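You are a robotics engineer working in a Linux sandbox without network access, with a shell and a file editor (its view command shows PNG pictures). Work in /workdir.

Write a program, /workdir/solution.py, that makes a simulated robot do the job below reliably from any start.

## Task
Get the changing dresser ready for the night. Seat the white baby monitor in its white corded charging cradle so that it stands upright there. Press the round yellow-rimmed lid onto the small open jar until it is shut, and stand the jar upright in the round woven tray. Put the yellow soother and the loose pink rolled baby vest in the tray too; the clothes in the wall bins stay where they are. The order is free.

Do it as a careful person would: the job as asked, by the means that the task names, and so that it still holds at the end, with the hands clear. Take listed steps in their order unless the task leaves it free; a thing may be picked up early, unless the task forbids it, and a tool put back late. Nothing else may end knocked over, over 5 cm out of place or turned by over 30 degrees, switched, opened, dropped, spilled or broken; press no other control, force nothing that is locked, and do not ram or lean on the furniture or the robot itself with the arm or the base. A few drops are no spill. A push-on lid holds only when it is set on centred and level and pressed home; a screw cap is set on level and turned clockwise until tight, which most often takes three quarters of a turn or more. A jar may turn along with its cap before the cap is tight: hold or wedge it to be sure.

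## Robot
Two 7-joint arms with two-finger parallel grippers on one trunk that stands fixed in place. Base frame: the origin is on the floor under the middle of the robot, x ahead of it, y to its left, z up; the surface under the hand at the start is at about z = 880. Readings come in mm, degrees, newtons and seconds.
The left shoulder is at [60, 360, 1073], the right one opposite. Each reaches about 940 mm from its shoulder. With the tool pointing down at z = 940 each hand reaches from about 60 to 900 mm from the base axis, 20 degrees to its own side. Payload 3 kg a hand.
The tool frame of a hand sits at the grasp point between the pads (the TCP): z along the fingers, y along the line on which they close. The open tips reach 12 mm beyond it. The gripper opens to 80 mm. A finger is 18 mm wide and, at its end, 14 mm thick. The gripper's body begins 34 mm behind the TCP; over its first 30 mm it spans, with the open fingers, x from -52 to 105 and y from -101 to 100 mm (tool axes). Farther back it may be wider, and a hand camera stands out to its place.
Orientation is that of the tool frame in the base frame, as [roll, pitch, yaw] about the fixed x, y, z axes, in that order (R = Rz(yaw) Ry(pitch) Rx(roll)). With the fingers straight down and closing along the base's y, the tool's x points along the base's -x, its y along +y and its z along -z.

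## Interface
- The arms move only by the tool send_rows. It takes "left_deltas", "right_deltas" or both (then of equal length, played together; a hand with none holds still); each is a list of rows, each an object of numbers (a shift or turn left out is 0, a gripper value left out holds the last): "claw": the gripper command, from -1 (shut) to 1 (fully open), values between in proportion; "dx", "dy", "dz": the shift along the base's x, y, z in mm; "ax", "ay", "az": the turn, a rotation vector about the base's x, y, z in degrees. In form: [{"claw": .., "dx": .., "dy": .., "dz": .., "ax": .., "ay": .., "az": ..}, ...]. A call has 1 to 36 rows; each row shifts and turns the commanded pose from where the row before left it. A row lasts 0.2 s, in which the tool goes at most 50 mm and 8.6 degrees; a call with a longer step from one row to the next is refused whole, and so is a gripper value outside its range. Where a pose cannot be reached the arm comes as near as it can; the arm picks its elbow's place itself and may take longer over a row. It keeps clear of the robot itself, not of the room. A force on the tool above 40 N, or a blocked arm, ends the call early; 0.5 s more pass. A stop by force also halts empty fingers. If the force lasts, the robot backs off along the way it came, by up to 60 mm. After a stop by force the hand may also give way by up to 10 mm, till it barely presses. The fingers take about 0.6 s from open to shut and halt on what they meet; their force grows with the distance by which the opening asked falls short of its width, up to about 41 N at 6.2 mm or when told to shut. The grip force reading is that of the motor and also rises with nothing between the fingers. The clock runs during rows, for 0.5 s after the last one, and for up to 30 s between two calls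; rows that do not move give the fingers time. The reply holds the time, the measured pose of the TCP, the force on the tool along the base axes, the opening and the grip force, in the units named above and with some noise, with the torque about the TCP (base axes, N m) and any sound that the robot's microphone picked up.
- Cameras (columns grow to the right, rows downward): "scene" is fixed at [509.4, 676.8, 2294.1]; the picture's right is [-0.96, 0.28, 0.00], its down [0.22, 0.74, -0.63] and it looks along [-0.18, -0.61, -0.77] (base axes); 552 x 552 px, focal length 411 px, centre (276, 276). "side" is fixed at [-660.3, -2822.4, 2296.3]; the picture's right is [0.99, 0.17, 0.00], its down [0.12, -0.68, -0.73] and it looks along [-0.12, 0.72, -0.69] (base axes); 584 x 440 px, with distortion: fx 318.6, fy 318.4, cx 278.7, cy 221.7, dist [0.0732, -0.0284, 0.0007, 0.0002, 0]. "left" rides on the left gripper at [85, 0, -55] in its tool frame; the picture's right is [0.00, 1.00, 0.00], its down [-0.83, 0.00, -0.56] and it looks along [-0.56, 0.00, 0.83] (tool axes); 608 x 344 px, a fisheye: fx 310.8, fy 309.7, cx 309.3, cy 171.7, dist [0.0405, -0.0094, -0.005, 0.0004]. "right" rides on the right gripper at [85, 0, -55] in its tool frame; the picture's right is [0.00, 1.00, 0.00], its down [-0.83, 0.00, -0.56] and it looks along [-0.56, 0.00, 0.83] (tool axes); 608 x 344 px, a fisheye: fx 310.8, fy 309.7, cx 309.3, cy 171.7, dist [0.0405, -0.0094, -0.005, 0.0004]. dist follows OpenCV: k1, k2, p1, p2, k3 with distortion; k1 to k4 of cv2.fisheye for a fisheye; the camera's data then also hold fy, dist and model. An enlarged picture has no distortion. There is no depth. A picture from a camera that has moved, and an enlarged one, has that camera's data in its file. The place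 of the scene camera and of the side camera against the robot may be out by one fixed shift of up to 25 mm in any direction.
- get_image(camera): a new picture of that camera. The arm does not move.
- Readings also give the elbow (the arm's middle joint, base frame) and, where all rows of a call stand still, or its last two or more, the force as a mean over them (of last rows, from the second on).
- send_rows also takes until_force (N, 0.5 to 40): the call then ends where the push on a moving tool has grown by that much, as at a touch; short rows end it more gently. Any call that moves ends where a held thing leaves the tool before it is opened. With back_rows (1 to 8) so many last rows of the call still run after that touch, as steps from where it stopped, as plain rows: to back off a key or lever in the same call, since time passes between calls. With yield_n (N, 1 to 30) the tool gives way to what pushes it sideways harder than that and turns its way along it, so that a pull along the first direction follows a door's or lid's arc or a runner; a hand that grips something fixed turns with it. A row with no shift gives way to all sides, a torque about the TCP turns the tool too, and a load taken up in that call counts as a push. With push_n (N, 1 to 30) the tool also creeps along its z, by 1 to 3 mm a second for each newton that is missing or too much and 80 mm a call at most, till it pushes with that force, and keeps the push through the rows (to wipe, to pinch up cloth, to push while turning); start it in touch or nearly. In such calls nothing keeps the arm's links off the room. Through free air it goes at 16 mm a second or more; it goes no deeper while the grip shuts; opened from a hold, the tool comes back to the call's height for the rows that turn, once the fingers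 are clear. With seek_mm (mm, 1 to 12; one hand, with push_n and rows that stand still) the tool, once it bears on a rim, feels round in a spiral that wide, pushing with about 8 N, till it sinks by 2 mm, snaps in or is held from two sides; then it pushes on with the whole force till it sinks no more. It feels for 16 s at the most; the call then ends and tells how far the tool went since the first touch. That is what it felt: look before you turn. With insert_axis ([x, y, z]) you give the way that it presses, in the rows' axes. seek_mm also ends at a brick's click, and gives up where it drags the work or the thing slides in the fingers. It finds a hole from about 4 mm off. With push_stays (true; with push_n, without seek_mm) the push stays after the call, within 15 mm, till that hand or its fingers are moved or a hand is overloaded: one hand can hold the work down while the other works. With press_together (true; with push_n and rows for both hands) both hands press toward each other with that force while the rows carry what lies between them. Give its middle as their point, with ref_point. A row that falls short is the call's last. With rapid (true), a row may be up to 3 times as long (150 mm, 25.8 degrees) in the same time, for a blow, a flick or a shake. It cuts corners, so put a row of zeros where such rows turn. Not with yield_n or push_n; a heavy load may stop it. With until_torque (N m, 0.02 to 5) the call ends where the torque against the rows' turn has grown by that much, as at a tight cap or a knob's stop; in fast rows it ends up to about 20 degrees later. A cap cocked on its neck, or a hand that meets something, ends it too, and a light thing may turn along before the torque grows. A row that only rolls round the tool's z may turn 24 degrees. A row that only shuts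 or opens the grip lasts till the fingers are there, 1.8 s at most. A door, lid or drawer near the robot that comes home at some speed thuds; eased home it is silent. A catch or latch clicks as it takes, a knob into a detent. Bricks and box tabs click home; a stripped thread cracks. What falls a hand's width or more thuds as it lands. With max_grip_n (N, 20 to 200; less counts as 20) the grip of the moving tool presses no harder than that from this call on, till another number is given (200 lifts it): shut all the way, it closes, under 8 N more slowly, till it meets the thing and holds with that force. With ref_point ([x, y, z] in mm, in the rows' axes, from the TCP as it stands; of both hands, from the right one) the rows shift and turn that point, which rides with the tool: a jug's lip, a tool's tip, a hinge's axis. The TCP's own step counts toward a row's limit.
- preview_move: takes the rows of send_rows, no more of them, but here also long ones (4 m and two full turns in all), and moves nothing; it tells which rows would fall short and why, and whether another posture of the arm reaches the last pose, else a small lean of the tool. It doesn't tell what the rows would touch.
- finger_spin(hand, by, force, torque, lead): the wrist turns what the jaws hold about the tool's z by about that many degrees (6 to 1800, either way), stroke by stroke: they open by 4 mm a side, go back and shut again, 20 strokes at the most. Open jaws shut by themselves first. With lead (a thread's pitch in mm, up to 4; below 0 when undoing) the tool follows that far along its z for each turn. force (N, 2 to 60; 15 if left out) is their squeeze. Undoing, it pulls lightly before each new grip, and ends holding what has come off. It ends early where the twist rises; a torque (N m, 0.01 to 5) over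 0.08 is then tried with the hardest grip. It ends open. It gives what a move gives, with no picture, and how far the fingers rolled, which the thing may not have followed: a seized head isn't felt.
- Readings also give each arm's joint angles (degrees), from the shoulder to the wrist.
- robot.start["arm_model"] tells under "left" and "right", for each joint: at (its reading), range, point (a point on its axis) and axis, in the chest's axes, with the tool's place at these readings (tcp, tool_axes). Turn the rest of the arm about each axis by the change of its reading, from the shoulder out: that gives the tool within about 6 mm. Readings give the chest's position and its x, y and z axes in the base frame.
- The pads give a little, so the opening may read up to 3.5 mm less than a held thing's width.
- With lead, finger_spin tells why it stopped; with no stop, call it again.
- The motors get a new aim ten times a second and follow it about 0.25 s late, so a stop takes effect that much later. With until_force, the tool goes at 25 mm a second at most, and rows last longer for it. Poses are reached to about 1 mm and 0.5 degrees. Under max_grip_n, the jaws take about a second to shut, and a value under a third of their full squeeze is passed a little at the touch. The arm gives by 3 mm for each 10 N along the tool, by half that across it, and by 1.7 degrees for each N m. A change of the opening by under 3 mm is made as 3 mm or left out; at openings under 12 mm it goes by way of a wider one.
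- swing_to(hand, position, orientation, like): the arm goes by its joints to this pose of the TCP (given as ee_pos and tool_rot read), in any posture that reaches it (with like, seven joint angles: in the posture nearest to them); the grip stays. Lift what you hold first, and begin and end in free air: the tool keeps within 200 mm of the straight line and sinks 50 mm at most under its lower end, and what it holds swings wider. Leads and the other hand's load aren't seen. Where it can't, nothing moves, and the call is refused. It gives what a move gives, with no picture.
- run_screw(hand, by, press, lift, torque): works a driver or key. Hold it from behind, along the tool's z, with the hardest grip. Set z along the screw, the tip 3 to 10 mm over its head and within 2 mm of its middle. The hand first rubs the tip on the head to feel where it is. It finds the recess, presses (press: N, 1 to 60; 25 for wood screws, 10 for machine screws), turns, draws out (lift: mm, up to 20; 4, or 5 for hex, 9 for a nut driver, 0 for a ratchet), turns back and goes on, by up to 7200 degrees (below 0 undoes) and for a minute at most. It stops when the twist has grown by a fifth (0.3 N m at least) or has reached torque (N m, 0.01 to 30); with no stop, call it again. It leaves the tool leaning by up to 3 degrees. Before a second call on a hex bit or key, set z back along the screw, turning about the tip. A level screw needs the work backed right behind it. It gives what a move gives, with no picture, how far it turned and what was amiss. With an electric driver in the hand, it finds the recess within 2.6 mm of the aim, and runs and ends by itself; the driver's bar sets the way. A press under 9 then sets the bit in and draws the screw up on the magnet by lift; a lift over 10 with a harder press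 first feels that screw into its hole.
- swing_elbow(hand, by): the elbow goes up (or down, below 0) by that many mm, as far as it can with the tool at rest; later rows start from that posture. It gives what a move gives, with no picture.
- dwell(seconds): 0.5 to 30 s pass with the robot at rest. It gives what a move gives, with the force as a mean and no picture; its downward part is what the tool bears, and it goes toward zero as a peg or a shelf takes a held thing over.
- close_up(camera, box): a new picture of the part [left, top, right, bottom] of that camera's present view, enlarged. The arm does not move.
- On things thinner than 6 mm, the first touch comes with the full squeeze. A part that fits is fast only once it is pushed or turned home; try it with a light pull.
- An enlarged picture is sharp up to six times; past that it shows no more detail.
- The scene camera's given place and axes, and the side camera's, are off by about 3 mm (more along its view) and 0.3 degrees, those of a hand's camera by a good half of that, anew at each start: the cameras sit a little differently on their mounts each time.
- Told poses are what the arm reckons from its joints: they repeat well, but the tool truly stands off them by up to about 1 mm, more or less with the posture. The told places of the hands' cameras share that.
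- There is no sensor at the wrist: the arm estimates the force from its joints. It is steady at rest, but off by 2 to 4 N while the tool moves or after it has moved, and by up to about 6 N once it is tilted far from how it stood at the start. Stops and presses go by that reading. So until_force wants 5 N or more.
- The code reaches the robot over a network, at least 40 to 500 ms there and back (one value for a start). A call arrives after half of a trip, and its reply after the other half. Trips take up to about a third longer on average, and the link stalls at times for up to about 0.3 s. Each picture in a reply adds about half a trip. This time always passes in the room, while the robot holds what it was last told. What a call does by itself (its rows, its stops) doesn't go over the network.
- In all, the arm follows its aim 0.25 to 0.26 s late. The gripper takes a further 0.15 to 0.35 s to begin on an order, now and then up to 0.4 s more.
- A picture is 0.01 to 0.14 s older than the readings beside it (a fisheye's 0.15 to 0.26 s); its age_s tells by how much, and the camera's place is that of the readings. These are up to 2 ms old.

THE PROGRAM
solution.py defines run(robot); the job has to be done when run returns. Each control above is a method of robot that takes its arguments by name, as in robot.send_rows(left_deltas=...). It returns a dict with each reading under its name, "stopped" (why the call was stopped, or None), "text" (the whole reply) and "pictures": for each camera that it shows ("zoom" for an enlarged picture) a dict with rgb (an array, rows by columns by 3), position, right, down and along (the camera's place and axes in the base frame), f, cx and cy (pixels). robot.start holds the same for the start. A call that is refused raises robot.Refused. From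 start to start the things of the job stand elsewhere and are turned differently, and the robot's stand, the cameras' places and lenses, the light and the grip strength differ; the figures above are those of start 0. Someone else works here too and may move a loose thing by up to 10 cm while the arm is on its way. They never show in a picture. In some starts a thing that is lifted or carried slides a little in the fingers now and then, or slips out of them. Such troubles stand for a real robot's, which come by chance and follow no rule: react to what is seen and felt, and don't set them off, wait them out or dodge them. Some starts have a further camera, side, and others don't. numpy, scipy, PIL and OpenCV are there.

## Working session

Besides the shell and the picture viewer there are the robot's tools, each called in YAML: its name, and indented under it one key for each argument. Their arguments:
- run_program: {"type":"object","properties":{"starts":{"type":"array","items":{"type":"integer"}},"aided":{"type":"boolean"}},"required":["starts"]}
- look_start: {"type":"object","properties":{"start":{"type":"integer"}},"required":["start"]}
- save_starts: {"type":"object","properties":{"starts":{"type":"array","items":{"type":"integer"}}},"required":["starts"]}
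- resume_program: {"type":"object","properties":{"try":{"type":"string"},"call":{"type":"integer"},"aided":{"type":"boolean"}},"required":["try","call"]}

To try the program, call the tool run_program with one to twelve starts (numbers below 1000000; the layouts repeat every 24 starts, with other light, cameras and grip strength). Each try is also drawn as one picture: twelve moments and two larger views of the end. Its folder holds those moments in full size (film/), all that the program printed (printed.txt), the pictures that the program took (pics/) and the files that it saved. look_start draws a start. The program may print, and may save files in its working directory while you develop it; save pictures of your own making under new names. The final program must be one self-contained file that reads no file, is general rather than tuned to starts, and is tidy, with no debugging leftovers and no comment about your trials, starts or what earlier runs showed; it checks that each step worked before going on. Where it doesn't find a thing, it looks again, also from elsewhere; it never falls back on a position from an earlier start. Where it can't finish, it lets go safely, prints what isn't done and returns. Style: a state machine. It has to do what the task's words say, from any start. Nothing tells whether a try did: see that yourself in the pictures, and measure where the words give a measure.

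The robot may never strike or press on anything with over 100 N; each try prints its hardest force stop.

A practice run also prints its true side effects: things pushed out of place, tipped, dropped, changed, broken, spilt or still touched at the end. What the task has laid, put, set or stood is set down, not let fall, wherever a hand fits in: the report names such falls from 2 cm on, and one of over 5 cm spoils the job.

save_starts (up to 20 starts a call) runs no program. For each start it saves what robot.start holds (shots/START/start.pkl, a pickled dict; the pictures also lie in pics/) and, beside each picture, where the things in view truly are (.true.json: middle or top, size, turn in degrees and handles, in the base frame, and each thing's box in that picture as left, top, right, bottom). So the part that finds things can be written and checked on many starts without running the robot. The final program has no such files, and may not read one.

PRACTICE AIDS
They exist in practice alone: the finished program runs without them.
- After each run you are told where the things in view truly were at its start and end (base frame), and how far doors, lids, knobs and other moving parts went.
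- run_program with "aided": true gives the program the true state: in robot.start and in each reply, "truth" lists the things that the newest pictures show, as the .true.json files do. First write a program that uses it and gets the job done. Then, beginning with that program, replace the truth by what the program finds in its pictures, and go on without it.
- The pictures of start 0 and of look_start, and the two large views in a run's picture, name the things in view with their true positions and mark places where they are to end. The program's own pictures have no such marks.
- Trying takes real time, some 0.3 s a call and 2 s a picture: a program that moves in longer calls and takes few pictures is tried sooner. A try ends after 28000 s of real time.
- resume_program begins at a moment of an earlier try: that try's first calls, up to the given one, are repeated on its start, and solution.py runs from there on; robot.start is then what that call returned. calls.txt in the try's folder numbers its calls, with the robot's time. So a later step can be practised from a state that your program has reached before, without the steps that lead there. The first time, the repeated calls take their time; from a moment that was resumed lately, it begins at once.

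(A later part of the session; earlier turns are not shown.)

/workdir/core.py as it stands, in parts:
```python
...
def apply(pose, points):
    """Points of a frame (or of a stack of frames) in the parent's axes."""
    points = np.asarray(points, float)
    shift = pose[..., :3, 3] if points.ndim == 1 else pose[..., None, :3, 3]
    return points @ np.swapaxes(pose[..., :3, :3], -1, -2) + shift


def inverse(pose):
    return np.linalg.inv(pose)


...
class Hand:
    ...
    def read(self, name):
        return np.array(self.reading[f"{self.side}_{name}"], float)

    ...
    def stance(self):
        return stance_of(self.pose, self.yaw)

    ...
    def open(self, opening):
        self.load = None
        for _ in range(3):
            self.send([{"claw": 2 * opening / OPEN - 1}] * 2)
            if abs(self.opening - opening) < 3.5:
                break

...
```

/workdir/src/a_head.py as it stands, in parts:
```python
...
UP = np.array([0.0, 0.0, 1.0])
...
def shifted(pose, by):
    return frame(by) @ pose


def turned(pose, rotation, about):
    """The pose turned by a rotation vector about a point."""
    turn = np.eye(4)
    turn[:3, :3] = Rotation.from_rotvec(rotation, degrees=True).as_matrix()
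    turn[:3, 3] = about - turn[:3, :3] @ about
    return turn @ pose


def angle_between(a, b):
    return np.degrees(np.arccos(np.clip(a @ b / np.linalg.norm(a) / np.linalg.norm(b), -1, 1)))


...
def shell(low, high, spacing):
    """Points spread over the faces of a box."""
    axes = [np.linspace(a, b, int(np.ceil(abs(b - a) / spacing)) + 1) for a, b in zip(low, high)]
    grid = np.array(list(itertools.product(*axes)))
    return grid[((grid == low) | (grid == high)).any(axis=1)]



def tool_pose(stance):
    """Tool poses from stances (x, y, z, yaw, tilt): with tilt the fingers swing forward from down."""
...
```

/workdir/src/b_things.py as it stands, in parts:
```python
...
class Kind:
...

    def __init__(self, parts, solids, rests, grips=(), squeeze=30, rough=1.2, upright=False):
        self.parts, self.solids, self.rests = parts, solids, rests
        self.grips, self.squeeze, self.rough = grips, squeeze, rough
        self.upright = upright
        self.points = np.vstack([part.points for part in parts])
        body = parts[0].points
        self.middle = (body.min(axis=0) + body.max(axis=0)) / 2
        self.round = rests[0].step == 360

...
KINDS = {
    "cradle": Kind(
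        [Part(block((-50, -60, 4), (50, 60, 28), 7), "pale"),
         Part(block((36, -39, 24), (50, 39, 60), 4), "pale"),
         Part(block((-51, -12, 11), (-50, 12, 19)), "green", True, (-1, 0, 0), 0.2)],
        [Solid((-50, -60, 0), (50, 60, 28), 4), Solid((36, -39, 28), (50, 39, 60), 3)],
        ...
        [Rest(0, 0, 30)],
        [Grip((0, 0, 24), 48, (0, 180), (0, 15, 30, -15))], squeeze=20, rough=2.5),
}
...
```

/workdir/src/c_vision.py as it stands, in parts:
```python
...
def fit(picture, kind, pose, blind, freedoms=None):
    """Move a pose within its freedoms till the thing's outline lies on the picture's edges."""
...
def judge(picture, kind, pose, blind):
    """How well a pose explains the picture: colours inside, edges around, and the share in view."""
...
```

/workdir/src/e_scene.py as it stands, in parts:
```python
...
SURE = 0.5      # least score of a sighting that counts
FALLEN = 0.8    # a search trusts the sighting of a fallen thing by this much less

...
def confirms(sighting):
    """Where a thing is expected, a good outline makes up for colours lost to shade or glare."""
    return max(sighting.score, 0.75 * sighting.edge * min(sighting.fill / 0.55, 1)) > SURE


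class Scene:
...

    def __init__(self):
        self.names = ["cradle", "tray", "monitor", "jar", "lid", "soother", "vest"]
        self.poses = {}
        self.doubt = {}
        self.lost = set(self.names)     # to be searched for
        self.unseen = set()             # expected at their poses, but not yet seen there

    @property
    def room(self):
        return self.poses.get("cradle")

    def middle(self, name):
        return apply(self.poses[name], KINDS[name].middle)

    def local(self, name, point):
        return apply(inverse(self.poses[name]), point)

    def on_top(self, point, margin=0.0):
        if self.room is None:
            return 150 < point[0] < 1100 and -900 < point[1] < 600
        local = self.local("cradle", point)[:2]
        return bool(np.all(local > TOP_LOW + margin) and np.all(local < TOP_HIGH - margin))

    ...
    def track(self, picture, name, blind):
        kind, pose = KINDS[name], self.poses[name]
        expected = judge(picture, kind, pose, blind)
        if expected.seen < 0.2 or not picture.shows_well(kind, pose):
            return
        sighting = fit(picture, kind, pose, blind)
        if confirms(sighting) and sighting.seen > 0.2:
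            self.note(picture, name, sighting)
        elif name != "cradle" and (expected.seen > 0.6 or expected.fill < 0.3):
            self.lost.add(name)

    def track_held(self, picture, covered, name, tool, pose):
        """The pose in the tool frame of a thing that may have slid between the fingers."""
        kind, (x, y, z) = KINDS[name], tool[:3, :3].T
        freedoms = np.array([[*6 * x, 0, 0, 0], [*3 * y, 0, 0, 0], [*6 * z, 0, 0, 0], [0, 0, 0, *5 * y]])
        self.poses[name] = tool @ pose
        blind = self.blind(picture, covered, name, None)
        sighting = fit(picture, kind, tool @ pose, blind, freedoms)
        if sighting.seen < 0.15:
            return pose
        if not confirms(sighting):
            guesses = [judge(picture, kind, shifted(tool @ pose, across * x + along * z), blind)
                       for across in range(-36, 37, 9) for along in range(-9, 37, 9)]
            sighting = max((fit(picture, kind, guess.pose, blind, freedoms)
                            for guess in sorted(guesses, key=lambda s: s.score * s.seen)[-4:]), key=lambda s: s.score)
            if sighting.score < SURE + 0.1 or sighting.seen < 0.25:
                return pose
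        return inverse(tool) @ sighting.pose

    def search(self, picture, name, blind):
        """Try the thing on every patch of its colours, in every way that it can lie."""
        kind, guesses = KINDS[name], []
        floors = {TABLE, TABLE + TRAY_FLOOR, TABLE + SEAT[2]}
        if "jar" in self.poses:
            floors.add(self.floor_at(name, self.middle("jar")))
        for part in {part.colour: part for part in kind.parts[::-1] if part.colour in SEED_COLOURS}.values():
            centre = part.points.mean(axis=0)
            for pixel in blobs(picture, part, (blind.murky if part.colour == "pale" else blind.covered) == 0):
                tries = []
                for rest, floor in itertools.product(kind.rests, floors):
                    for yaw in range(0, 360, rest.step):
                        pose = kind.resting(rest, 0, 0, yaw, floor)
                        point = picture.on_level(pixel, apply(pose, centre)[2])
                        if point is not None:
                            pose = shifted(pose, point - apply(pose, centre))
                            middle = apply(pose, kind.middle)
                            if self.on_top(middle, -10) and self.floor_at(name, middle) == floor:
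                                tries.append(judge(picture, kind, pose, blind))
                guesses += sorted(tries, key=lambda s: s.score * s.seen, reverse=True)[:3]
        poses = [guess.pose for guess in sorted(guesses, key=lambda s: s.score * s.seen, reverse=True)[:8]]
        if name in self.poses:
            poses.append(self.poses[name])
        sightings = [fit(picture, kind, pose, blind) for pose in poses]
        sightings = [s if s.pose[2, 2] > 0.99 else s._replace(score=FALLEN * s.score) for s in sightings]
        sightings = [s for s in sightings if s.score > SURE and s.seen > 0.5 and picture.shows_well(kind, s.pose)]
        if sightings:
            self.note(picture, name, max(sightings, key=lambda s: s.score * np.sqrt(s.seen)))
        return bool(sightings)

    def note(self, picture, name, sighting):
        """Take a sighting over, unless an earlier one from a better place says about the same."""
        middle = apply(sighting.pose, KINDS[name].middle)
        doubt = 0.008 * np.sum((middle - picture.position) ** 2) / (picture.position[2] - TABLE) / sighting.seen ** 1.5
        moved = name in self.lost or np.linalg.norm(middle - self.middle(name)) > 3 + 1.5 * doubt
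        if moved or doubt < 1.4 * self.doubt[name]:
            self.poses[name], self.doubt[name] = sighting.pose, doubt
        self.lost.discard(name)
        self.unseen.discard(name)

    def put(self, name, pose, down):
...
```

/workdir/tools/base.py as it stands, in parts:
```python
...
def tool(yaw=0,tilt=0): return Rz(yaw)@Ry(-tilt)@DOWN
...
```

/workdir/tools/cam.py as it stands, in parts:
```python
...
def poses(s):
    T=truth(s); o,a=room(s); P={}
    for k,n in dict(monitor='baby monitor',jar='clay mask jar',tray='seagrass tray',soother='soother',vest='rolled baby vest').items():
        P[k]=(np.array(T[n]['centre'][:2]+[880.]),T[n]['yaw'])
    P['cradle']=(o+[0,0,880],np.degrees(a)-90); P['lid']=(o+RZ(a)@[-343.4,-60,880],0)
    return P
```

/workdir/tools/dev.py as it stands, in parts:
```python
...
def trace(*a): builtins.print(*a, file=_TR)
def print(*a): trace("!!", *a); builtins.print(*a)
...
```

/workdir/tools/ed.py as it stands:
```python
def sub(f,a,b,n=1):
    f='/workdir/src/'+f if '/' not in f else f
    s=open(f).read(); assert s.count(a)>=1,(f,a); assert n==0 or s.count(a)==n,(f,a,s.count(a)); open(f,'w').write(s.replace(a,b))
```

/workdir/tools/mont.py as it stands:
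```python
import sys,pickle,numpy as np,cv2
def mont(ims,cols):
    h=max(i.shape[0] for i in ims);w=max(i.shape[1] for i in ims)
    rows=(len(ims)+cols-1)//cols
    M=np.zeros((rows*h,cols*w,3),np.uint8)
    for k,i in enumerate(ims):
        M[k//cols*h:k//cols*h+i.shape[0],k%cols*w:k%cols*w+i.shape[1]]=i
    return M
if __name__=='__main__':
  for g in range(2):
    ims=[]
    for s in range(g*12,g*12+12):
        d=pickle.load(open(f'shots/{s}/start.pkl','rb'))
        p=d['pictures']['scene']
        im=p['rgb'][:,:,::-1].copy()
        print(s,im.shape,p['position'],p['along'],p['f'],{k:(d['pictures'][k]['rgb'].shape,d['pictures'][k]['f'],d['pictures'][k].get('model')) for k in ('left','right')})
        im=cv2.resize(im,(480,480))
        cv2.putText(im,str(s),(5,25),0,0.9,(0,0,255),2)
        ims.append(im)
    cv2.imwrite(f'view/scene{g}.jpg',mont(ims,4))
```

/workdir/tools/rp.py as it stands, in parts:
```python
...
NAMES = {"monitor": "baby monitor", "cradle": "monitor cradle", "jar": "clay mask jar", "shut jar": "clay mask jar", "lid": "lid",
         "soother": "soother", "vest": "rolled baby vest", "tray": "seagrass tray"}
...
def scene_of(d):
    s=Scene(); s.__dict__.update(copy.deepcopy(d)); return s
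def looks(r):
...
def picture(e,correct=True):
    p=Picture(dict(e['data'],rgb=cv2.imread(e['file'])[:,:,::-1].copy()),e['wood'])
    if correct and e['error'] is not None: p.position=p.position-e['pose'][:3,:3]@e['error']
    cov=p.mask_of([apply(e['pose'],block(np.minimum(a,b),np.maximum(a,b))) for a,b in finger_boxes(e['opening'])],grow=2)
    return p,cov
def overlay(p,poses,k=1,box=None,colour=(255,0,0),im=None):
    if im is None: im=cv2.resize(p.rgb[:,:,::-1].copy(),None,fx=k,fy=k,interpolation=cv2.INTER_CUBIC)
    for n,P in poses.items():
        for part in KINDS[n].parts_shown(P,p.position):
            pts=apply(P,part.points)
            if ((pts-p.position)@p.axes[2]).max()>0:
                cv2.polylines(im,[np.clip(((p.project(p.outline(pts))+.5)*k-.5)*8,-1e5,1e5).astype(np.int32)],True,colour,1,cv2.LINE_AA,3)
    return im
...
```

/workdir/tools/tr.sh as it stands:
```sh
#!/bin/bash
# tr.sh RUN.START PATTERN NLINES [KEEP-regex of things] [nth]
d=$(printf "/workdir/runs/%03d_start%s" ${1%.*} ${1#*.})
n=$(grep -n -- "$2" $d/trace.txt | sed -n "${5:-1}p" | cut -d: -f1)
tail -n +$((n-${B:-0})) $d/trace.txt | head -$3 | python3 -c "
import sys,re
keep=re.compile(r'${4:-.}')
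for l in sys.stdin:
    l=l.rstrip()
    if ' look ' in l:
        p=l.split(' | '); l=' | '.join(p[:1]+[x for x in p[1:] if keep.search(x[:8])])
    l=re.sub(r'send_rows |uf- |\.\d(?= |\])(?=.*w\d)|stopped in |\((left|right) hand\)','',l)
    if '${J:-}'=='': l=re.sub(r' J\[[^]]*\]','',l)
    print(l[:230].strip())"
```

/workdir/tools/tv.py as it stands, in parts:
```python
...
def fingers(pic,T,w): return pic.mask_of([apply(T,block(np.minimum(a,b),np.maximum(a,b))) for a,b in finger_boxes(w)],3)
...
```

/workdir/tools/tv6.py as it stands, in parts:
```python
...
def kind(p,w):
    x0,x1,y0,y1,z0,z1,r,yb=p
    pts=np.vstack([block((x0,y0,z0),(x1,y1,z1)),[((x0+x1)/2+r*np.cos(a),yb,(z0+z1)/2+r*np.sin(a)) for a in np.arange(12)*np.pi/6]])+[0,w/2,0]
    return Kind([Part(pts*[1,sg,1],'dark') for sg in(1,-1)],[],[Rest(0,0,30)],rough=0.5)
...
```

```bash
cd /workdir && grep -n "MOVE\|!!" runs/009_start18/trace.txt | cut -c1-170 | head -30; tools/tr.sh 9.18 "MOVE lid" 36 "lid|jar"
```

```text
8:  MOVE monitor left cost 6.2 w34 [451 202 976 -34 30] -> [690 284 1000 -84 30]  cpu0.2
36:  MOVE lid left cost 1.4 w71 [350 182 893 15 -0] -> [419 291 936 15 0]  cpu0.1
51:!! CARRY: the lid slipped from the fingers
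78:  MOVE vest right cost 2.0 w48 [418 -246 904 55 -0] -> [650 -256 910 35 0]  cpu1.1
126:  MOVE soother right cost 3.0 w16 [395 54 901 52 -0] -> [660 -165 907 92 0]  cpu2.9
133:!! APPROACH: the soother isn't where it was
160:  MOVE soother right cost 2.7 w16 [351 -24 901 10 -0] -> [660 -165 907 90 0]  cpu2.9
256:!! Not done: the lid isn't on the jar
257:!! Not done: the shut jar isn't standing in the tray
259:!! tries {'setbacks': 2, 'soother': 2, 'surveys': 3} pics 86 cpu 28
MOVE lid left cost 1 w71 [350 182 893 15 -0] -> [419 291 936 15 0]  cpu0.1
APPROACH
#31 t43 l n8 [350 181 963 14 -0] w80.0 g0.0 F[-3 -2 1]
#32 look l | jar s0.92v0.4 e[1.4 0.1] | lid s0.93v1.0 e[-0.7 0.6]
#33 t46 l n10 uf8 [349 181 927 14 0] w80.0 g0.0 F[-3 0 0]
#34 look l | lid s0.96v1.0 e[-0.8 0.5]
#35 t49 l n9 uf8 [349 182 894 15 -0] w80.0 g0.1 F[-2 1 1]
#36 look l | lid s0.94v1.0 e[-1.2 0.5]
GRASP
#37 t51 l n1 [349 182 894 15 -0] w70.1 g32.6 F[-2 0 -0]
#38 t52 l n2 [349 182 894 15 -0] w70.1 g33.0 F[-2 0 -0]
#39 t54 l n5 [349 182 918 15 -0] w70.1 g33.1 F[-2 -0 -0]
#40 look l | *lid s0.95v1.0 e[-0.6 -0.6 -0.0] in[0.8 -0.1 14.4]
CARRY
#42 t57 l n10 [419 291 997 15 -0] w20.2 g0.1 F[-4 -0 -2] row 9 : the held thing left the tool
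!! CARRY: the lid slipped from the fingers
RECOVER
#43 t58 l n2 [419 291 997 15 -0] w79.8 g0.0 F[-2 -0 -2]
#44 t60 l n6 [419 291 1032 15 -0] w79.8 g0.0 F[-3 1 -0]
SURVEY
#46 t63 l n8 [321 203 1216 6 -7] w79.8 g0.0 F[-3 -0 1]
#47 look l | jar s0.92v1.0 e[1.4 0.2] | lid s0.08v1.0 LOST
#49 t66 l n9 [250 470 1229 0 -0] w79.8 g0.0 F[-2 -1 1]
#51 t68 r n9 [363 -194 1216 6 -8] w80.0 g0.1 F[-1 0 -0]
#52 look r | jar s0.92v1.0 e[1.4 0.2] | lid s0.10v1.0 LOST
#54 t71 r n6 [488 -130 1166 6 -12] w80.0 g0.0 F[1 0 -1]
#55 look r | jar s0.86v0.7 e[1.4 0.2] | lid s0.10v1.0 LOST
#57 t74 r n8 [457 -315 1155 -33 -10] w80.0 g0.1 F[-0 1 -0]
#58 look r | lid s0.00v0.0 LOST
#60 t78 r n16 [425 -16 1156 65 -9] w80.0 g0.0 F[1 1 0]
#61 look r | jar s0.87v1.0 e[1.4 0.2] | lid s0.09v1.0 LOST
#63 t82 r n13 [248 -470 1229 0 -0] w80.0 g0.0 F[1 1 -1]
#65 t85 l n9 [360 217 1175 6 12] w79.8 g0.1 F[-2 1 -1]
#66 look l | jar s0.93v1.0 e[1.6 0.2] | lid s0.05v0.8 LOST
#68 t87 l n6 [456 158 1166 6 -11] w79.8 g0.0 F[-2 0 1]
#69 look l | jar s0.93v1.0 e[0.9 1.0] | lid s0.07v1.0 LOST
```

```bash
cd /workdir && grep -n "MOVE\|!!" runs/009_start36/trace.txt | cut -c1-170 | head -30; tools/tr.sh 9.36 "MOVE monitor" 44 "moni|crad"; ls runs/009_start36; cat runs/009_start36/printed.txt | head -30
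```

```text
8:  MOVE lid left cost 1.2 w71 [373 106 893 0 -0] -> [566 172 936 -40 0]  cpu0.1
40:  MOVE vest right cost 2.0 w48 [344 -225 904 -27 -0] -> [635 -316 910 -7 0]  cpu0.7
69:  MOVE soother right cost 2.9 w16 [393 -69 901 70 -0] -> [658 -390 907 70 0]  cpu2.9
97:  MOVE shut jar right cost 4.1 w62 [568 174 910 90 -15] -> [657 -245 916 110 -15]  cpu2.8
126:  MOVE monitor left cost 4.0 w34 [564 34 976 -76 30] -> [721 178 1000 -89 30]  cpu0.2
222:!! Not done: the monitor isn't seated in its cradle
224:!! tries {'surveys': 3} pics 70 cpu 33
MOVE monitor left cost 4 w34 [564 34 976 -76 30] -> [721 178 1000 -89 30]  cpu0.2
APPROACH
#110 t167 r n8 [249 -468 1229 0 -0] w79.9 g0.1 F[-1 -1 0]
#112 t171 l n15 [554 67 1036 -75 30] w68.0 g0.0 F[2 1 0]
#113 look l | monito s0.84v0.9 e[0.9 -0.8]
#114 t174 l n10 uf8 [560 51 1006 -76 29] w68.0 g0.1 F[1 2 1]
#115 look l | monito s0.86v0.8 e[1.2 -1.0]
#116 t177 l n10 uf8 [566 33 976 -75 30] w68.0 g0.0 F[1 1 2]
#117 look l | monito s0.94v0.6 e[1.3 -1.1]
GRASP
#118 t179 l n1 [566 33 976 -75 30] w34.0 g36.4 F[1 0 2]
#119 t180 l n2 [566 33 976 -75 30] w34.0 g35.9 F[1 1 2]
#120 t182 l n5 [566 34 1001 -75 30] w34.0 g35.7 F[0 1 -0]
#121 look l | *monito s0.95v0.5 e[0.2 -0.6 0.8] in[40.3 -0.2 86.9]
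CARRY
#123 t185 l n10 [635 169 1016 -84 29] w33.7 g36.0 F[2 1 -1]
#124 look l | cradle s0.76v0.7 e[3.9 -4.8] | *monito s0.48v0.8 e[2.3 -14.8 24.6]T30 in[40.3 -0.2 86.9]
#126 t188 l n5 [720 173 1024 -88 29] w33.7 g35.9 F[-1 2 1]
#127 look l | cradle s0.14v0.3 e[-66.1 -4.8] | *monito s0.54v0.5 e[1.3 -15.0 24.5]T30 in[40.3 -0.2 86.9]
SET_DOWN
#128 t191 l n23 uf6 [720 174 1007 -88 29] w33.7 g35.5 F[0 2 1] row 10 : TOUCH
RELEASE
#129 t192 l n2 [721 174 1007 -89 29] w67.8 g0.1 F[2 2 2]
#130 t195 l n7 [720 208 1068 -89 29] w67.8 g0.1 F[1 1 1]
#131 look l | cradle s0.09v0.4 e[-67.1 -6.8] | monito s0.65v1.0 @[720 -27 897]y-89 tilt90 e[0.8 -172.9]
SURVEY
#133 t201 l n22 [351 138 1215 -0 -8] w79.8 g0.0 F[2 -0 -0]
#134 look l | cradle s0.06v1.0 | monito s0.88v0.3 LOST
#136 t205 l n10 [249 470 1229 -0 -0] w79.8 g0.0 F[1 1 1]
#138 t207 r n8 [350 -261 1215 -0 -8] w79.9 g0.0 F[-4 -1 -1]
#139 look r | cradle s0.03v0.6 | monito s0.02v0.6 LOST
#141 t210 r n6 [478 -213 1166 -0 -12] w79.9 g0.0 F[-2 -1 1]
#142 look r | cradle s0.07v0.9 | monito s0.51v0.3 LOST
#144 t213 r n8 [427 -392 1156 -40 -9] w79.9 g0.0 F[-2 -1 1]
#145 look r | monito s0.78v0.2 LOST
#147 t217 r n16 [429 -92 1155 59 -10] w79.9 g0.0 F[-1 -0 1]
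#148 look r | cradle s0.07v0.7 | monito s0.00v0.5 LOST
#150 t221 r n12 [249 -469 1229 0 0] w79.9 g0.0 F[-1 -1 2]
#152 t224 l n10 [391 147 1176 -0 11] w79.8 g0.0 F[1 1 0]
#153 look l | cradle s0.07v1.0 | monito s0.52v0.4 LOST
#155 t227 l n6 [481 77 1165 -0 -12] w79.8 g0.1 F[1 1 -0]
#156 look l | cradle s0.10v1.0 e[-67.1 -6.8] | monito s0.55v0.2 LOST
#158 t231 l n12 [431 208 1157 -70 -9] w79.8 g0.0 F[1 0 1]
#159 look l | cradle s0.07v1.0 e[-67.1 -6.8] | monito s0.30v0.4 LOST
calls.txt
film
film.png
log.pkl
pics
printed.txt
solution.py
trace.txt
Not done: the monitor isn't seated in its cradle
tries {'surveys': 3} pics 70 cpu 33
```

```bash
cd /workdir && cd tools && OMP_NUM_THREADS=1 timeout 120 python3 rp.py 9.36 121 124 127 131 | head -20; cat rp.py | head -60
```

```text
"""replay helpers: rp.py RUN n1 n2 ... [-z name] draws the looks with the fitted poses"""
import sys,glob,pickle,os; sys.path[:0]=['/workdir','/workdir/tools']
from core import *
from mont import mont
NAMES = {"monitor": "baby monitor", "cradle": "monitor cradle", "jar": "clay mask jar", "shut jar": "clay mask jar", "lid": "lid",
         "soother": "soother", "vest": "rolled baby vest", "tray": "seagrass tray"}
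def rundir(r):
    a,_,b=str(r).partition('.'); return glob.glob(f'/workdir/runs/{int(a):03d}_start{b or "*"}')[0]
def scene_of(d):
    s=Scene(); s.__dict__.update(copy.deepcopy(d)); return s
def looks(r):
    d=rundir(r); L=pickle.load(open(d+'/log.pkl','rb'))
    fs=[f for f in sorted(glob.glob(d+'/pics/*.png'),key=lambda f:int(os.path.basename(f).split('_')[0])) if f.endswith(('left.png','right.png'))]
    assert len(fs)==len(L),(len(fs),len(L))
    for e,f in zip(L,fs):
        e['file']=f; h=e['side']; e['run']=r
        e['pose']=frame(e['reading'][h+'_ee_pos'],*e['reading'][h+'_tool_rot'][::-1]); e['opening']=e['reading'][h+'_gripper_width']
        e['T']={t['name']:t for t in e['truth']}
        for k in('load','load_after'): e[k]=Load(*e[k]) if e[k] else None
    return L
def picture(e,correct=True):
    p=Picture(dict(e['data'],rgb=cv2.imread(e['file'])[:,:,::-1].copy()),e['wood'])
    if correct and e['error'] is not None: p.position=p.position-e['pose'][:3,:3]@e['error']
    cov=p.mask_of([apply(e['pose'],block(np.minimum(a,b),np.maximum(a,b))) for a,b in finger_boxes(e['opening'])],grow=2)
    return p,cov
def overlay(p,poses,k=1,box=None,colour=(255,0,0),im=None):
    if im is None: im=cv2.resize(p.rgb[:,:,::-1].copy(),None,fx=k,fy=k,interpolation=cv2.INTER_CUBIC)
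    for n,P in poses.items():
        for part in KINDS[n].parts_shown(P,p.position):
            pts=apply(P,part.points)
            if ((pts-p.position)@p.axes[2]).max()>0:
                cv2.polylines(im,[np.clip(((p.project(p.outline(pts))+.5)*k-.5)*8,-1e5,1e5).astype(np.int32)],True,colour,1,cv2.LINE_AA,3)
    return im
def crop(im,p,pt,k,w=600,h=460):
    c=(p.project(pt)*k).astype(int); x=int(np.clip(c[0]-w//2,0,im.shape[1]-w)); y=int(np.clip(c[1]-h//2,0,im.shape[0]-h)); return im[y:y+h,x:x+w]
if __name__=='__main__':
    a=sys.argv[1:]; z=None; k=1
    if '-z' in a: i=a.index('-z'); z=a[i+1]; k=float(a[i+2]); a=a[:i]
    L={e['n']:e for e in looks(a[0])}; ims=[]
    for n in a[1:]:
        e=L[int(n)]; p,cov=picture(e); sc=scene_of(e['after'])
        held=e['load_after'].name if e['load_after'] else None
        im=overlay(p,{n:P for n,P in sc.poses.items() if n not in sc.lost or n==held},k)
        im=overlay(p,{n:P for n,P in sc.poses.items() if n in sc.lost and n!=held},k,colour=(0,0,255),im=im)
        if z: im=crop(im,p,sc.middle(z),k).copy()
        cv2.putText(im,str(n),(4,14),0,0.5,(0,0,255),1); ims.append(im)
    cv2.imwrite('/workdir/view/a.jpg',mont(ims,min(3,len(ims)) if len(ims)!=4 else 2),[1,92])
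```

View /workdir/view/a.jpg

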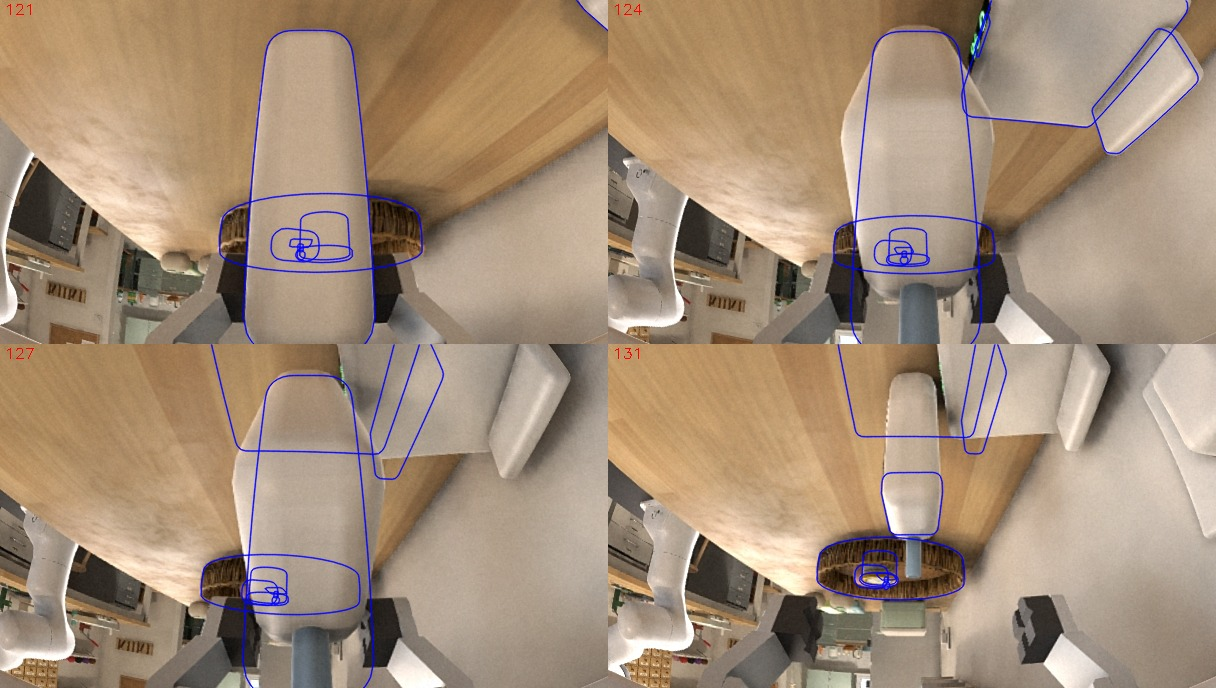

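```bash
cd /workdir && cat tools/ev.py | head -50; python3 - <<'E'
import re,glob,collections,numpy as np
H=collections.defaultdict(list); C=[]
for f in sorted(glob.glob('runs/00[89]_start*/trace.txt')):
    for l in open(f):
        if ' look ' not in l: continue
        n=l.split()[0]
        for p in l.split(' | ')[1:]:
            m=re.match(r'(\*?)(\w+ ?\w?) s([\d.]+)v([\d.]+)',p)
            if not m: continue
            if m[1]: H[m[2]].append((float(m[3]),float(m[4]),f[5:16]+n))
            elif m[2]=='cradle' and 'start36' not in f: C.append((float(m[3]),float(m[4]),f[5:16]+n))
for k,v in H.items():
    s=np.array([x[0] for x in v]); print(k,len(v),np.percentile(s,[0,5,25,50]).round(2),sorted(v)[:5])
s=np.array([x[0] for x in C]); print('cradle',len(C),np.percentile(s,[0,1,5,25,50]).round(2),sorted(C)[:25])
E
```

```text
"""tracking benchmark: fits from near the true pose (positives) and from displaced poses (negatives)"""
from ds import *
from collections import defaultdict
from multiprocessing import Pool
np.set_printoptions(precision=2,suppress=True,linewidth=200)
def one(r):
  rng=np.random.default_rng(1); out=[]
  for e in looks(r):
    sc,sure,held=truths(e)
    if 'cradle' not in sc.poses: continue
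    p,cov0=picture(e); cov=cover(e,p,cov0,sc,held)
    for n in sorted(sure):
        k=KINDS[n]; P=sc.poses[n]; mid=apply(P,k.middle); b=sc.blind(p,cov,n,held)
        ex=judge(p,k,P,b)
        if ex.seen<0.2 or not p.shows_well(k,P): continue
        d=np.linalg.norm(mid-p.position); el=np.degrees(np.arcsin((p.position[2]-mid[2])/d))
        s=fit(p,k,shifted(turned(P,(0,0,rng.normal()*2),mid),np.r_[rng.normal(size=2)*2,0]),b)
        dd=apply(s.pose,k.middle)-mid; to=(mid-p.position)[:2]; to/=np.linalg.norm(to)
        out.append(dict(r=r,n=e['n'],name=n,pos=True,s=s[1:],d=d,el=el,err=np.array([dd[:2]@to,to[0]*dd[1]-to[1]*dd[0]]),yaw=wrapped(heading(s.pose)-heading(P))))
        if n=='cradle': continue
        for _ in range(2):
            a=rng.uniform(0,7); Q=shifted(P,rng.uniform(20,100)*np.array([np.cos(a),np.sin(a),0])); sc.poses[n]=Q
            if not sc.on_top(Q[:3,3],30): sc.poses[n]=P; continue
            b=sc.blind(p,cov,n,held); sc.poses[n]=P
            if judge(p,k,Q,b).seen<0.2: continue
            s=fit(p,k,Q,b); off=np.linalg.norm(apply(s.pose,k.middle)-mid)
            if off>8+d/40: out.append(dict(r=r,n=e['n'],name=n,pos=False,s=s[1:],d=d,el=el,off=off))
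  return out
if __name__=='__main__':
  R=sum(Pool(2).map(one,[a for a in sys.argv[1:] if a[0]!='-'] or all_runs()),[]); pickle.dump(R,open('/tmp/ev.pkl','wb'))
  for n in KINDS:
    P=[x for x in R if x['name']==n and x['pos']]; N=[x for x in R if x['name']==n and not x['pos']]
    if not P: continue
    near=[x for x in P if x['d']<250]; sc=lambda L:np.array([x['s'][3] for x in L] or [0])
    E=np.array([x['err'] for x in near if x['s'][2]>.5] or [[0,0]]); F=np.array([x['err'] for x in P if x['d']>=250 and x['s'][2]>.5] or [[0,0]])
    print(f"{n:8s} pos {len(P)} pct1/5/50 {np.percentile(sc(P),[1,5,50])} <SURE {(sc(P)<SURE).sum()} near{len(near)} min {sc(near).min():.2f} bias {E.mean(0)} sd {E.std(0)} far {F.mean(0)} {F.std(0)} | neg {len(N)} {np.percentile(sc(N),[95,99,100])} >SURE {(sc(N)>SURE).sum()}")
    if '-v' in sys.argv:
        print('   low',*[f"{x['r']}:{x['n']}({x['s'][3]:.2f} v{x['s'][2]:.1f} d{x['d']:.0f} e{x['el']:.0f})" for x in sorted(P,key=lambda x:x['s'][3])[:5]])
        print('   neg',*[f"{x['r']}:{x['n']}({x['s'][3]:.2f} v{x['s'][2]:.1f} d{x['d']:.0f} o{x['off']:.0f})" for x in sorted(N,key=lambda x:-x['s'][3])[:4]])
lid 80 [0.59 0.94 0.95 0.95] [(0.59, 1.0, '009_start20#111'), (0.9, 1.0, '009_start34#25'), (0.93, 1.0, '009_start23#102'), (0.94, 1.0, '008_start11#19'), (0.94, 1.0, '009_start19#49')]
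vest 72 [0.41 0.43 0.47 0.62] [(0.41, 0.7, '008_start14#70'), (0.42, 0.6, '008_start15#42'), (0.42, 0.7, '008_start14#76'), (0.43, 0.7, '008_start10#46'), (0.43, 0.7, '008_start14#73')]
soothe 77 [0.83 0.87 0.89 0.93] [(0.83, 0.6, '008_start12#94'), (0.86, 0.6, '008_start16#51'), (0.86, 0.7, '008_start9/#97'), (0.87, 0.6, '008_start17#72'), (0.87, 0.7, '008_start9/#91')]
shut j 75 [0.65 0.83 0.9  0.94] [(0.65, 0.7, '008_start13#115'), (0.76, 0.8, '008_start13#121'), (0.79, 0.6, '009_start20#148'), (0.83, 0.6, '008_start17#156'), (0.83, 0.6, '009_start20#145')]
monito 87 [0.22 0.5  0.9  0.95] [(0.22, 0.7, '008_start17#181'), (0.22, 0.7, '008_start17#186'), (0.22, 0.7, '008_start17#196'), (0.23, 0.7, '008_start17#191'), (0.48, 0.8, '009_start36#124')]
jar 21 [0.93 0.94 0.95 0.96] [(0.93, 0.9, '009_start17#75'), (0.94, 0.4, '009_start17#69'), (0.94, 0.7, '009_start41#72'), (0.94, 0.8, '009_start41#75'), (0.95, 0.4, '008_start17#98')]
cradle 481 [0.5  0.7  0.77 0.84 0.89] [(0.5, 1.0, '009_start20#0'), (0.65, 0.5, '009_start22#99'), (0.65, 0.6, '008_start5/#122'), (0.67, 0.6, '008_start17#90'), (0.67, 0.6, '009_start17#61'), (0.71, 0.6, '008_start15#121'), (0.72, 0.7, '009_start40#74'), (0.72, 0.8, '008_start13#19'), (0.73, 0.4, '009_start21#22'), (0.73, 0.7, '008_start11#143'), (0.74, 0.2, '008_start13#109'), (0.74, 0.7, '009_start18#19'), (0.75, 0.3, '009_start21#110'), (0.75, 0.4, '008_start12#147'), (0.75, 0.4, '008_start13#22'), (0.75, 0.4, '008_start15#124'), (0.75, 0.4, '009_start34#146'), (0.75, 0.7, '008_start7/#19'), (0.75, 0.7, '009_start19#19'), (0.76, 0.4, '008_start5/#125'), (0.76, 0.6, '008_start12#29'), (0.76, 0.8, '009_start8/#19'), (0.76, 0.9, '008_start8/#8'), (0.76, 0.9, '009_start34#29'), (0.77, 0.4, '008_start11#146')]
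```

```bash
cd /workdir && cat tools/ed.py && python3 - <<'E'
import sys; sys.path.insert(0,'tools')
from ed import sub
sub('e_scene.py','''        self.poses = {}
        self.doubt = {}
''','''        self.poses = {}
        self.doubt = {}
        self.room = None                # the furniture's frame: where the cradle stood at first
''')
sub('e_scene.py','''    @property
    def room(self):
        return self.poses.get("cradle")

''','')
sub('e_scene.py','''        local = self.local("cradle", point)[:2]
''','''        local = apply(inverse(self.room), point)[:2]
''')
sub('e_scene.py','''        elif name != "cradle" and (expected.seen > 0.6 or expected.fill < 0.3):''','''        elif expected.seen > 0.6 or expected.fill < 0.3:''')
sub('e_scene.py','''        if moved or doubt < 1.4 * self.doubt[name]:
            self.poses[name], self.doubt[name] = sighting.pose, doubt
''','''        if moved or doubt < 1.4 * self.doubt[name]:
            self.poses[name], self.doubt[name] = sighting.pose, doubt
            if name == "cradle" and (self.room is None or not moved and self.room is self.anchor):
                pass
''')
E
grep -n "room\|\"cradle\"" src/[e-h]*.py | cut -c1-170
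```

```text
def sub(f,a,b,n=1):
    f='/workdir/src/'+f if '/' not in f else f
    s=open(f).read(); assert s.count(a)>=1,(f,a); assert n==0 or s.count(a)==n,(f,a,s.count(a)); open(f,'w').write(s.replace(a,b))
src/e_scene.py:33:        self.names = ["cradle", "tray", "monitor", "jar", "lid", "soother", "vest"]
src/e_scene.py:36:        self.room = None                # the furniture's frame: where the cradle stood at first
src/e_scene.py:47:        if self.room is None:
src/e_scene.py:49:        local = apply(inverse(self.room), point)[:2]
src/e_scene.py:59:        if name != "cradle" and near("tray", TRAY_INNER):
src/e_scene.py:61:        return TABLE + SEAT[2] * (name != "tray" and near("cradle", 50))
src/e_scene.py:66:        if self.room is not None:
src/e_scene.py:67:            placed.append((self.room, FURNITURE))
src/e_scene.py:92:        if self.room is not None:
src/e_scene.py:110:        corners = apply(self.room, [(x0, y0, 0), (x1, y0, 0), (x1, y1, 0), (x0, y1, 0)])
src/e_scene.py:181:            if name == "cradle" and (self.room is None or not moved and self.room is self.anchor):
src/g_plan.py:39:        """Room to spare around balls of this arm, from the room, the things and the other arm."""
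src/g_plan.py:157:        start, load, room = hand.stance, hand.load, self.scene.room
src/g_plan.py:158:        if room is None:
src/g_plan.py:169:            depth = max(self.scene.local("cradle", stance[:3])[0] + 270, 0)
src/g_plan.py:170:            return stance - depth * np.r_[room[:3, 0], 0, 0]
src/h_job.py:96:        if self.scene.room is None:
src/h_job.py:99:            stance[:3] = apply(self.scene.room, stance[:3])
src/h_job.py:100:            stance[3] += heading(self.scene.room)
src/h_job.py:122:        base = "cradle" if name == "monitor" else "tray"
src/h_job.py:133:        loose = set(self.scene.names) - self.scene.lost - {"cradle", "tray", "monitor"}
src/h_job.py:134:        if self.scene.room is not None and any(np.hypot(*self.scene.local("cradle", self.scene.middle(name))[:2]) < 200
src/h_job.py:141:            return Goal([apply(scene.room, SEAT)], [0], {heading(scene.room) + turn: 0 for turn in turns}, "cradle")
src/h_job.py:149:        spots = apply(self.scene.room, list(itertools.product(range(-350, -130, 50), range(-420, 41, 55), [0])))
src/h_job.py:152:        turns = {heading(self.scene.room) + turn: abs(turn) / 60 for turn in range(-most_turn, most_turn + 1, 15)}
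src/h_job.py:189:                 and not (needs.get(name, {"tray"}) | {name, "cradle"}) & self.scene.lost]
src/h_job.py:249:                turns = [0] if goal.headings is None else np.array(list(goal.headings)) - heading(self.scene.room)
src/h_job.py:314:            self.scene.unseen |= set(self.scene.names) - {"cradle"}
```

```bash
cd /workdir && python3 - <<'E'
import sys; sys.path.insert(0,'tools')
from ed import sub
sub('e_scene.py','''        self.room = None                # the furniture's frame: where the cradle stood at first
''','''        self.anchor = None              # where the cradle has been seen more than once
''')
sub('e_scene.py','''    def middle(self, name):
''','''    @property
    def room(self):
        """The furniture's frame: where the cradle stands, or stood before it was pushed."""
        return self.anchor if self.anchor is not None or "cradle" in self.lost else self.poses["cradle"]

    def middle(self, name):
''')
sub('e_scene.py','''            if name == "cradle" and (self.room is None or not moved and self.room is self.anchor):
                pass
''','''        if name == "cradle" and not moved and np.abs(apply(self.room - self.poses[name], 150 * np.eye(3))).max() < 15:
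            self.anchor = self.poses[name]
''')
s=open('src/e_scene.py').read()
a=s.index('    def track_held('); b=s.index('    def search(')
s=s[:a]+'''    def track_held(self, picture, covered, name, tool, pose):
        """The pose in the tool frame of a thing that may have slid or swung between the fingers.

        None if the picture should show the thing and doesn't.
        """
        kind, (x, y, z, tcp) = KINDS[name], tool[:3].T
        freedoms = np.array([[*6 * x, 0, 0, 0], [*3 * y, 0, 0, 0], [*6 * z, 0, 0, 0], [0, 0, 0, *5 * y]])
        self.poses[name] = tool @ pose
        blind = self.blind(picture, covered, name, None)
        best = fit(picture, kind, tool @ pose, blind, freedoms)
        if best.seen < 0.15:
            return pose
        if best.score < PLAIN and not (kind.soft and best.fill > PLAIN):
            guesses = [judge(picture, kind, shifted(turned(tool @ pose, swing * y, tcp), across * x + along * z), blind)
                       for across in range(-36, 37, 12) for along in range(-12, 37, 12) for swing in range(-45, 46, 15)]
            others = [fit(picture, kind, guess.pose, blind, freedoms)
                      for guess in sorted(guesses, key=lambda s: s.score * np.sqrt(s.seen))[-8:]]
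            best = max([best] + [s for s in others if s.seen > 0.25 and s.score > max(best.score, SURE) + 0.1],
                       key=lambda s: s.score)
        if confirms(best):
            return inverse(tool) @ best.pose
        return pose if kind.soft else None

'''+s[b:]
s=s.replace('''FALLEN = 0.8 ''','''PLAIN = 0.75    # score of a sighting that needs no second thought
FALLEN = 0.8 ''')
open('src/e_scene.py','w').write(s)
sub('b_things.py','''squeeze=30, rough=1.2, upright=False):''','''squeeze=30, rough=1.2, upright=False, soft=False):''')
sub('b_things.py','''        self.upright = upright
''','''        self.upright, self.soft = upright, soft
''')
sub('b_things.py','''squeeze=20, rough=2.5),''','''squeeze=20, rough=2.5, soft=True),''')
sub('g_plan.py','''self.scene.local("cradle", stance[:3])[0] + 270''','''apply(inverse(room), stance[:3])[0] + 270''')
sub('a_head.py','''    return grid[((grid == low) | (grid == high)).any(axis=1)]



''','''    return grid[((grid == low) | (grid == high)).any(axis=1)]


''')
E
tools/build.sh; cat > tools/th.py <<'E'
"""held tracking replay: th.py [RUN:N ...] (all held looks if none)"""
from rp import *
import time
np.set_printoptions(precision=1,suppress=True,linewidth=200)
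def one(e,draw=None):
    p,cov=picture(e); sc=scene_of(e['scene']); sc.__dict__.setdefault('anchor',None); L=e['load']
    sq=e['pose']@np.diag([1,min((e['opening']+2.5)/L.width,1),1,1]); t=time.time()
    P=sc.track_held(p,cov,L.name,sq,L.pose); t=time.time()-t
    T=e['T'].get(NAMES[L.name]); k=KINDS[L.name]
    if P is None: return f"{e['run']}:{e['n']} {L.name} NONE",True,p,e['pose']@L.pose
    W=e['pose']@P; c=apply(W,(k.points.min(0)+k.points.max(0))/2); err=c-T['centre'] if T else np.zeros(3)
    tilt=angle_between(W[:3,2],UP)
    return f"{e['run']}:{e['n']} {L.name} err {err} tilt {tilt:.0f} true {T and T.get('tilt',0)} t{t:.1f}",t>0.5 or np.abs(err).max()>4 and L.name not in('vest','shut jar'),p,W
if len(sys.argv)>1 and ':' in sys.argv[1]:
    ims=[]
    for a in sys.argv[1:]:
        r,n=a.split(':'); e=[e for e in looks(r) if e['n']==int(n)][0]; s,_,p,W=one(e); print(s); ims.append(overlay(p,{e['load'].name:W}))
    cv2.imwrite('/workdir/view/a.jpg',mont(ims,2),[1,90])
else:
    for d in sorted(sum([glob.glob(f'/workdir/runs/{int(a):03d}_start*') for a in sys.argv[1:]],[])):
        r=os.path.basename(d).replace('_start','.')
        for e in looks(r):
            if e['load']:
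                s,bad,_,_=one(e)
                if bad: print(s)
E
cd tools; (OMP_NUM_THREADS=1 timeout 500 python3 th.py 8 > /tmp/a.txt 2>&1 &) ; OMP_NUM_THREADS=1 timeout 500 python3 th.py 9; sleep 5; cat /tmp/a.txt
```

```text
009.17:153 monitor err [-0.6  0.8 -1. ] tilt 0 true 0 t1.1
009.20:94 jar err [-0.1  0.6 -0.2] tilt 1 true 0 t0.8
009.20:111 lid err [-0.7  0.8 -1. ] tilt 2 true 1 t1.1
009.34:143 monitor err [ 0.3 -2.8  1.1] tilt 0 true 0 t0.7
009.36:124 monitor err [ 1.7 -0.4  2.3] tilt 28 true 30 t0.8
009.36:127 monitor err [1.4 0.4 2.9] tilt 31 true 30 t0.7
009.40:71 monitor err [-0.5 -1.4  1.5] tilt 0 true 0 t0.7
009.8:211 shut jar err [-1.1 -1.2  1.5] tilt 10 true 9 t1.4
008.13:115 shut jar err [ 0.2  0.6 -0.2] tilt 14 true 13 t1.8
008.17:181 monitor err [-0.7  1.  -1.6] tilt 0 true 0 t1.1
008.17:186 monitor err [-0.1  1.2 -1.8] tilt 0 true 0 t1.1
008.17:191 monitor err [-0.5  0.5  0.9] tilt 0 true 0 t1.1
008.17:196 monitor err [-0.6  0.6  0.9] tilt 1 true 0 t1.1
008.5:119 monitor err [-0.2 -1.1 -1.1] tilt 0 true 0 t0.7
```

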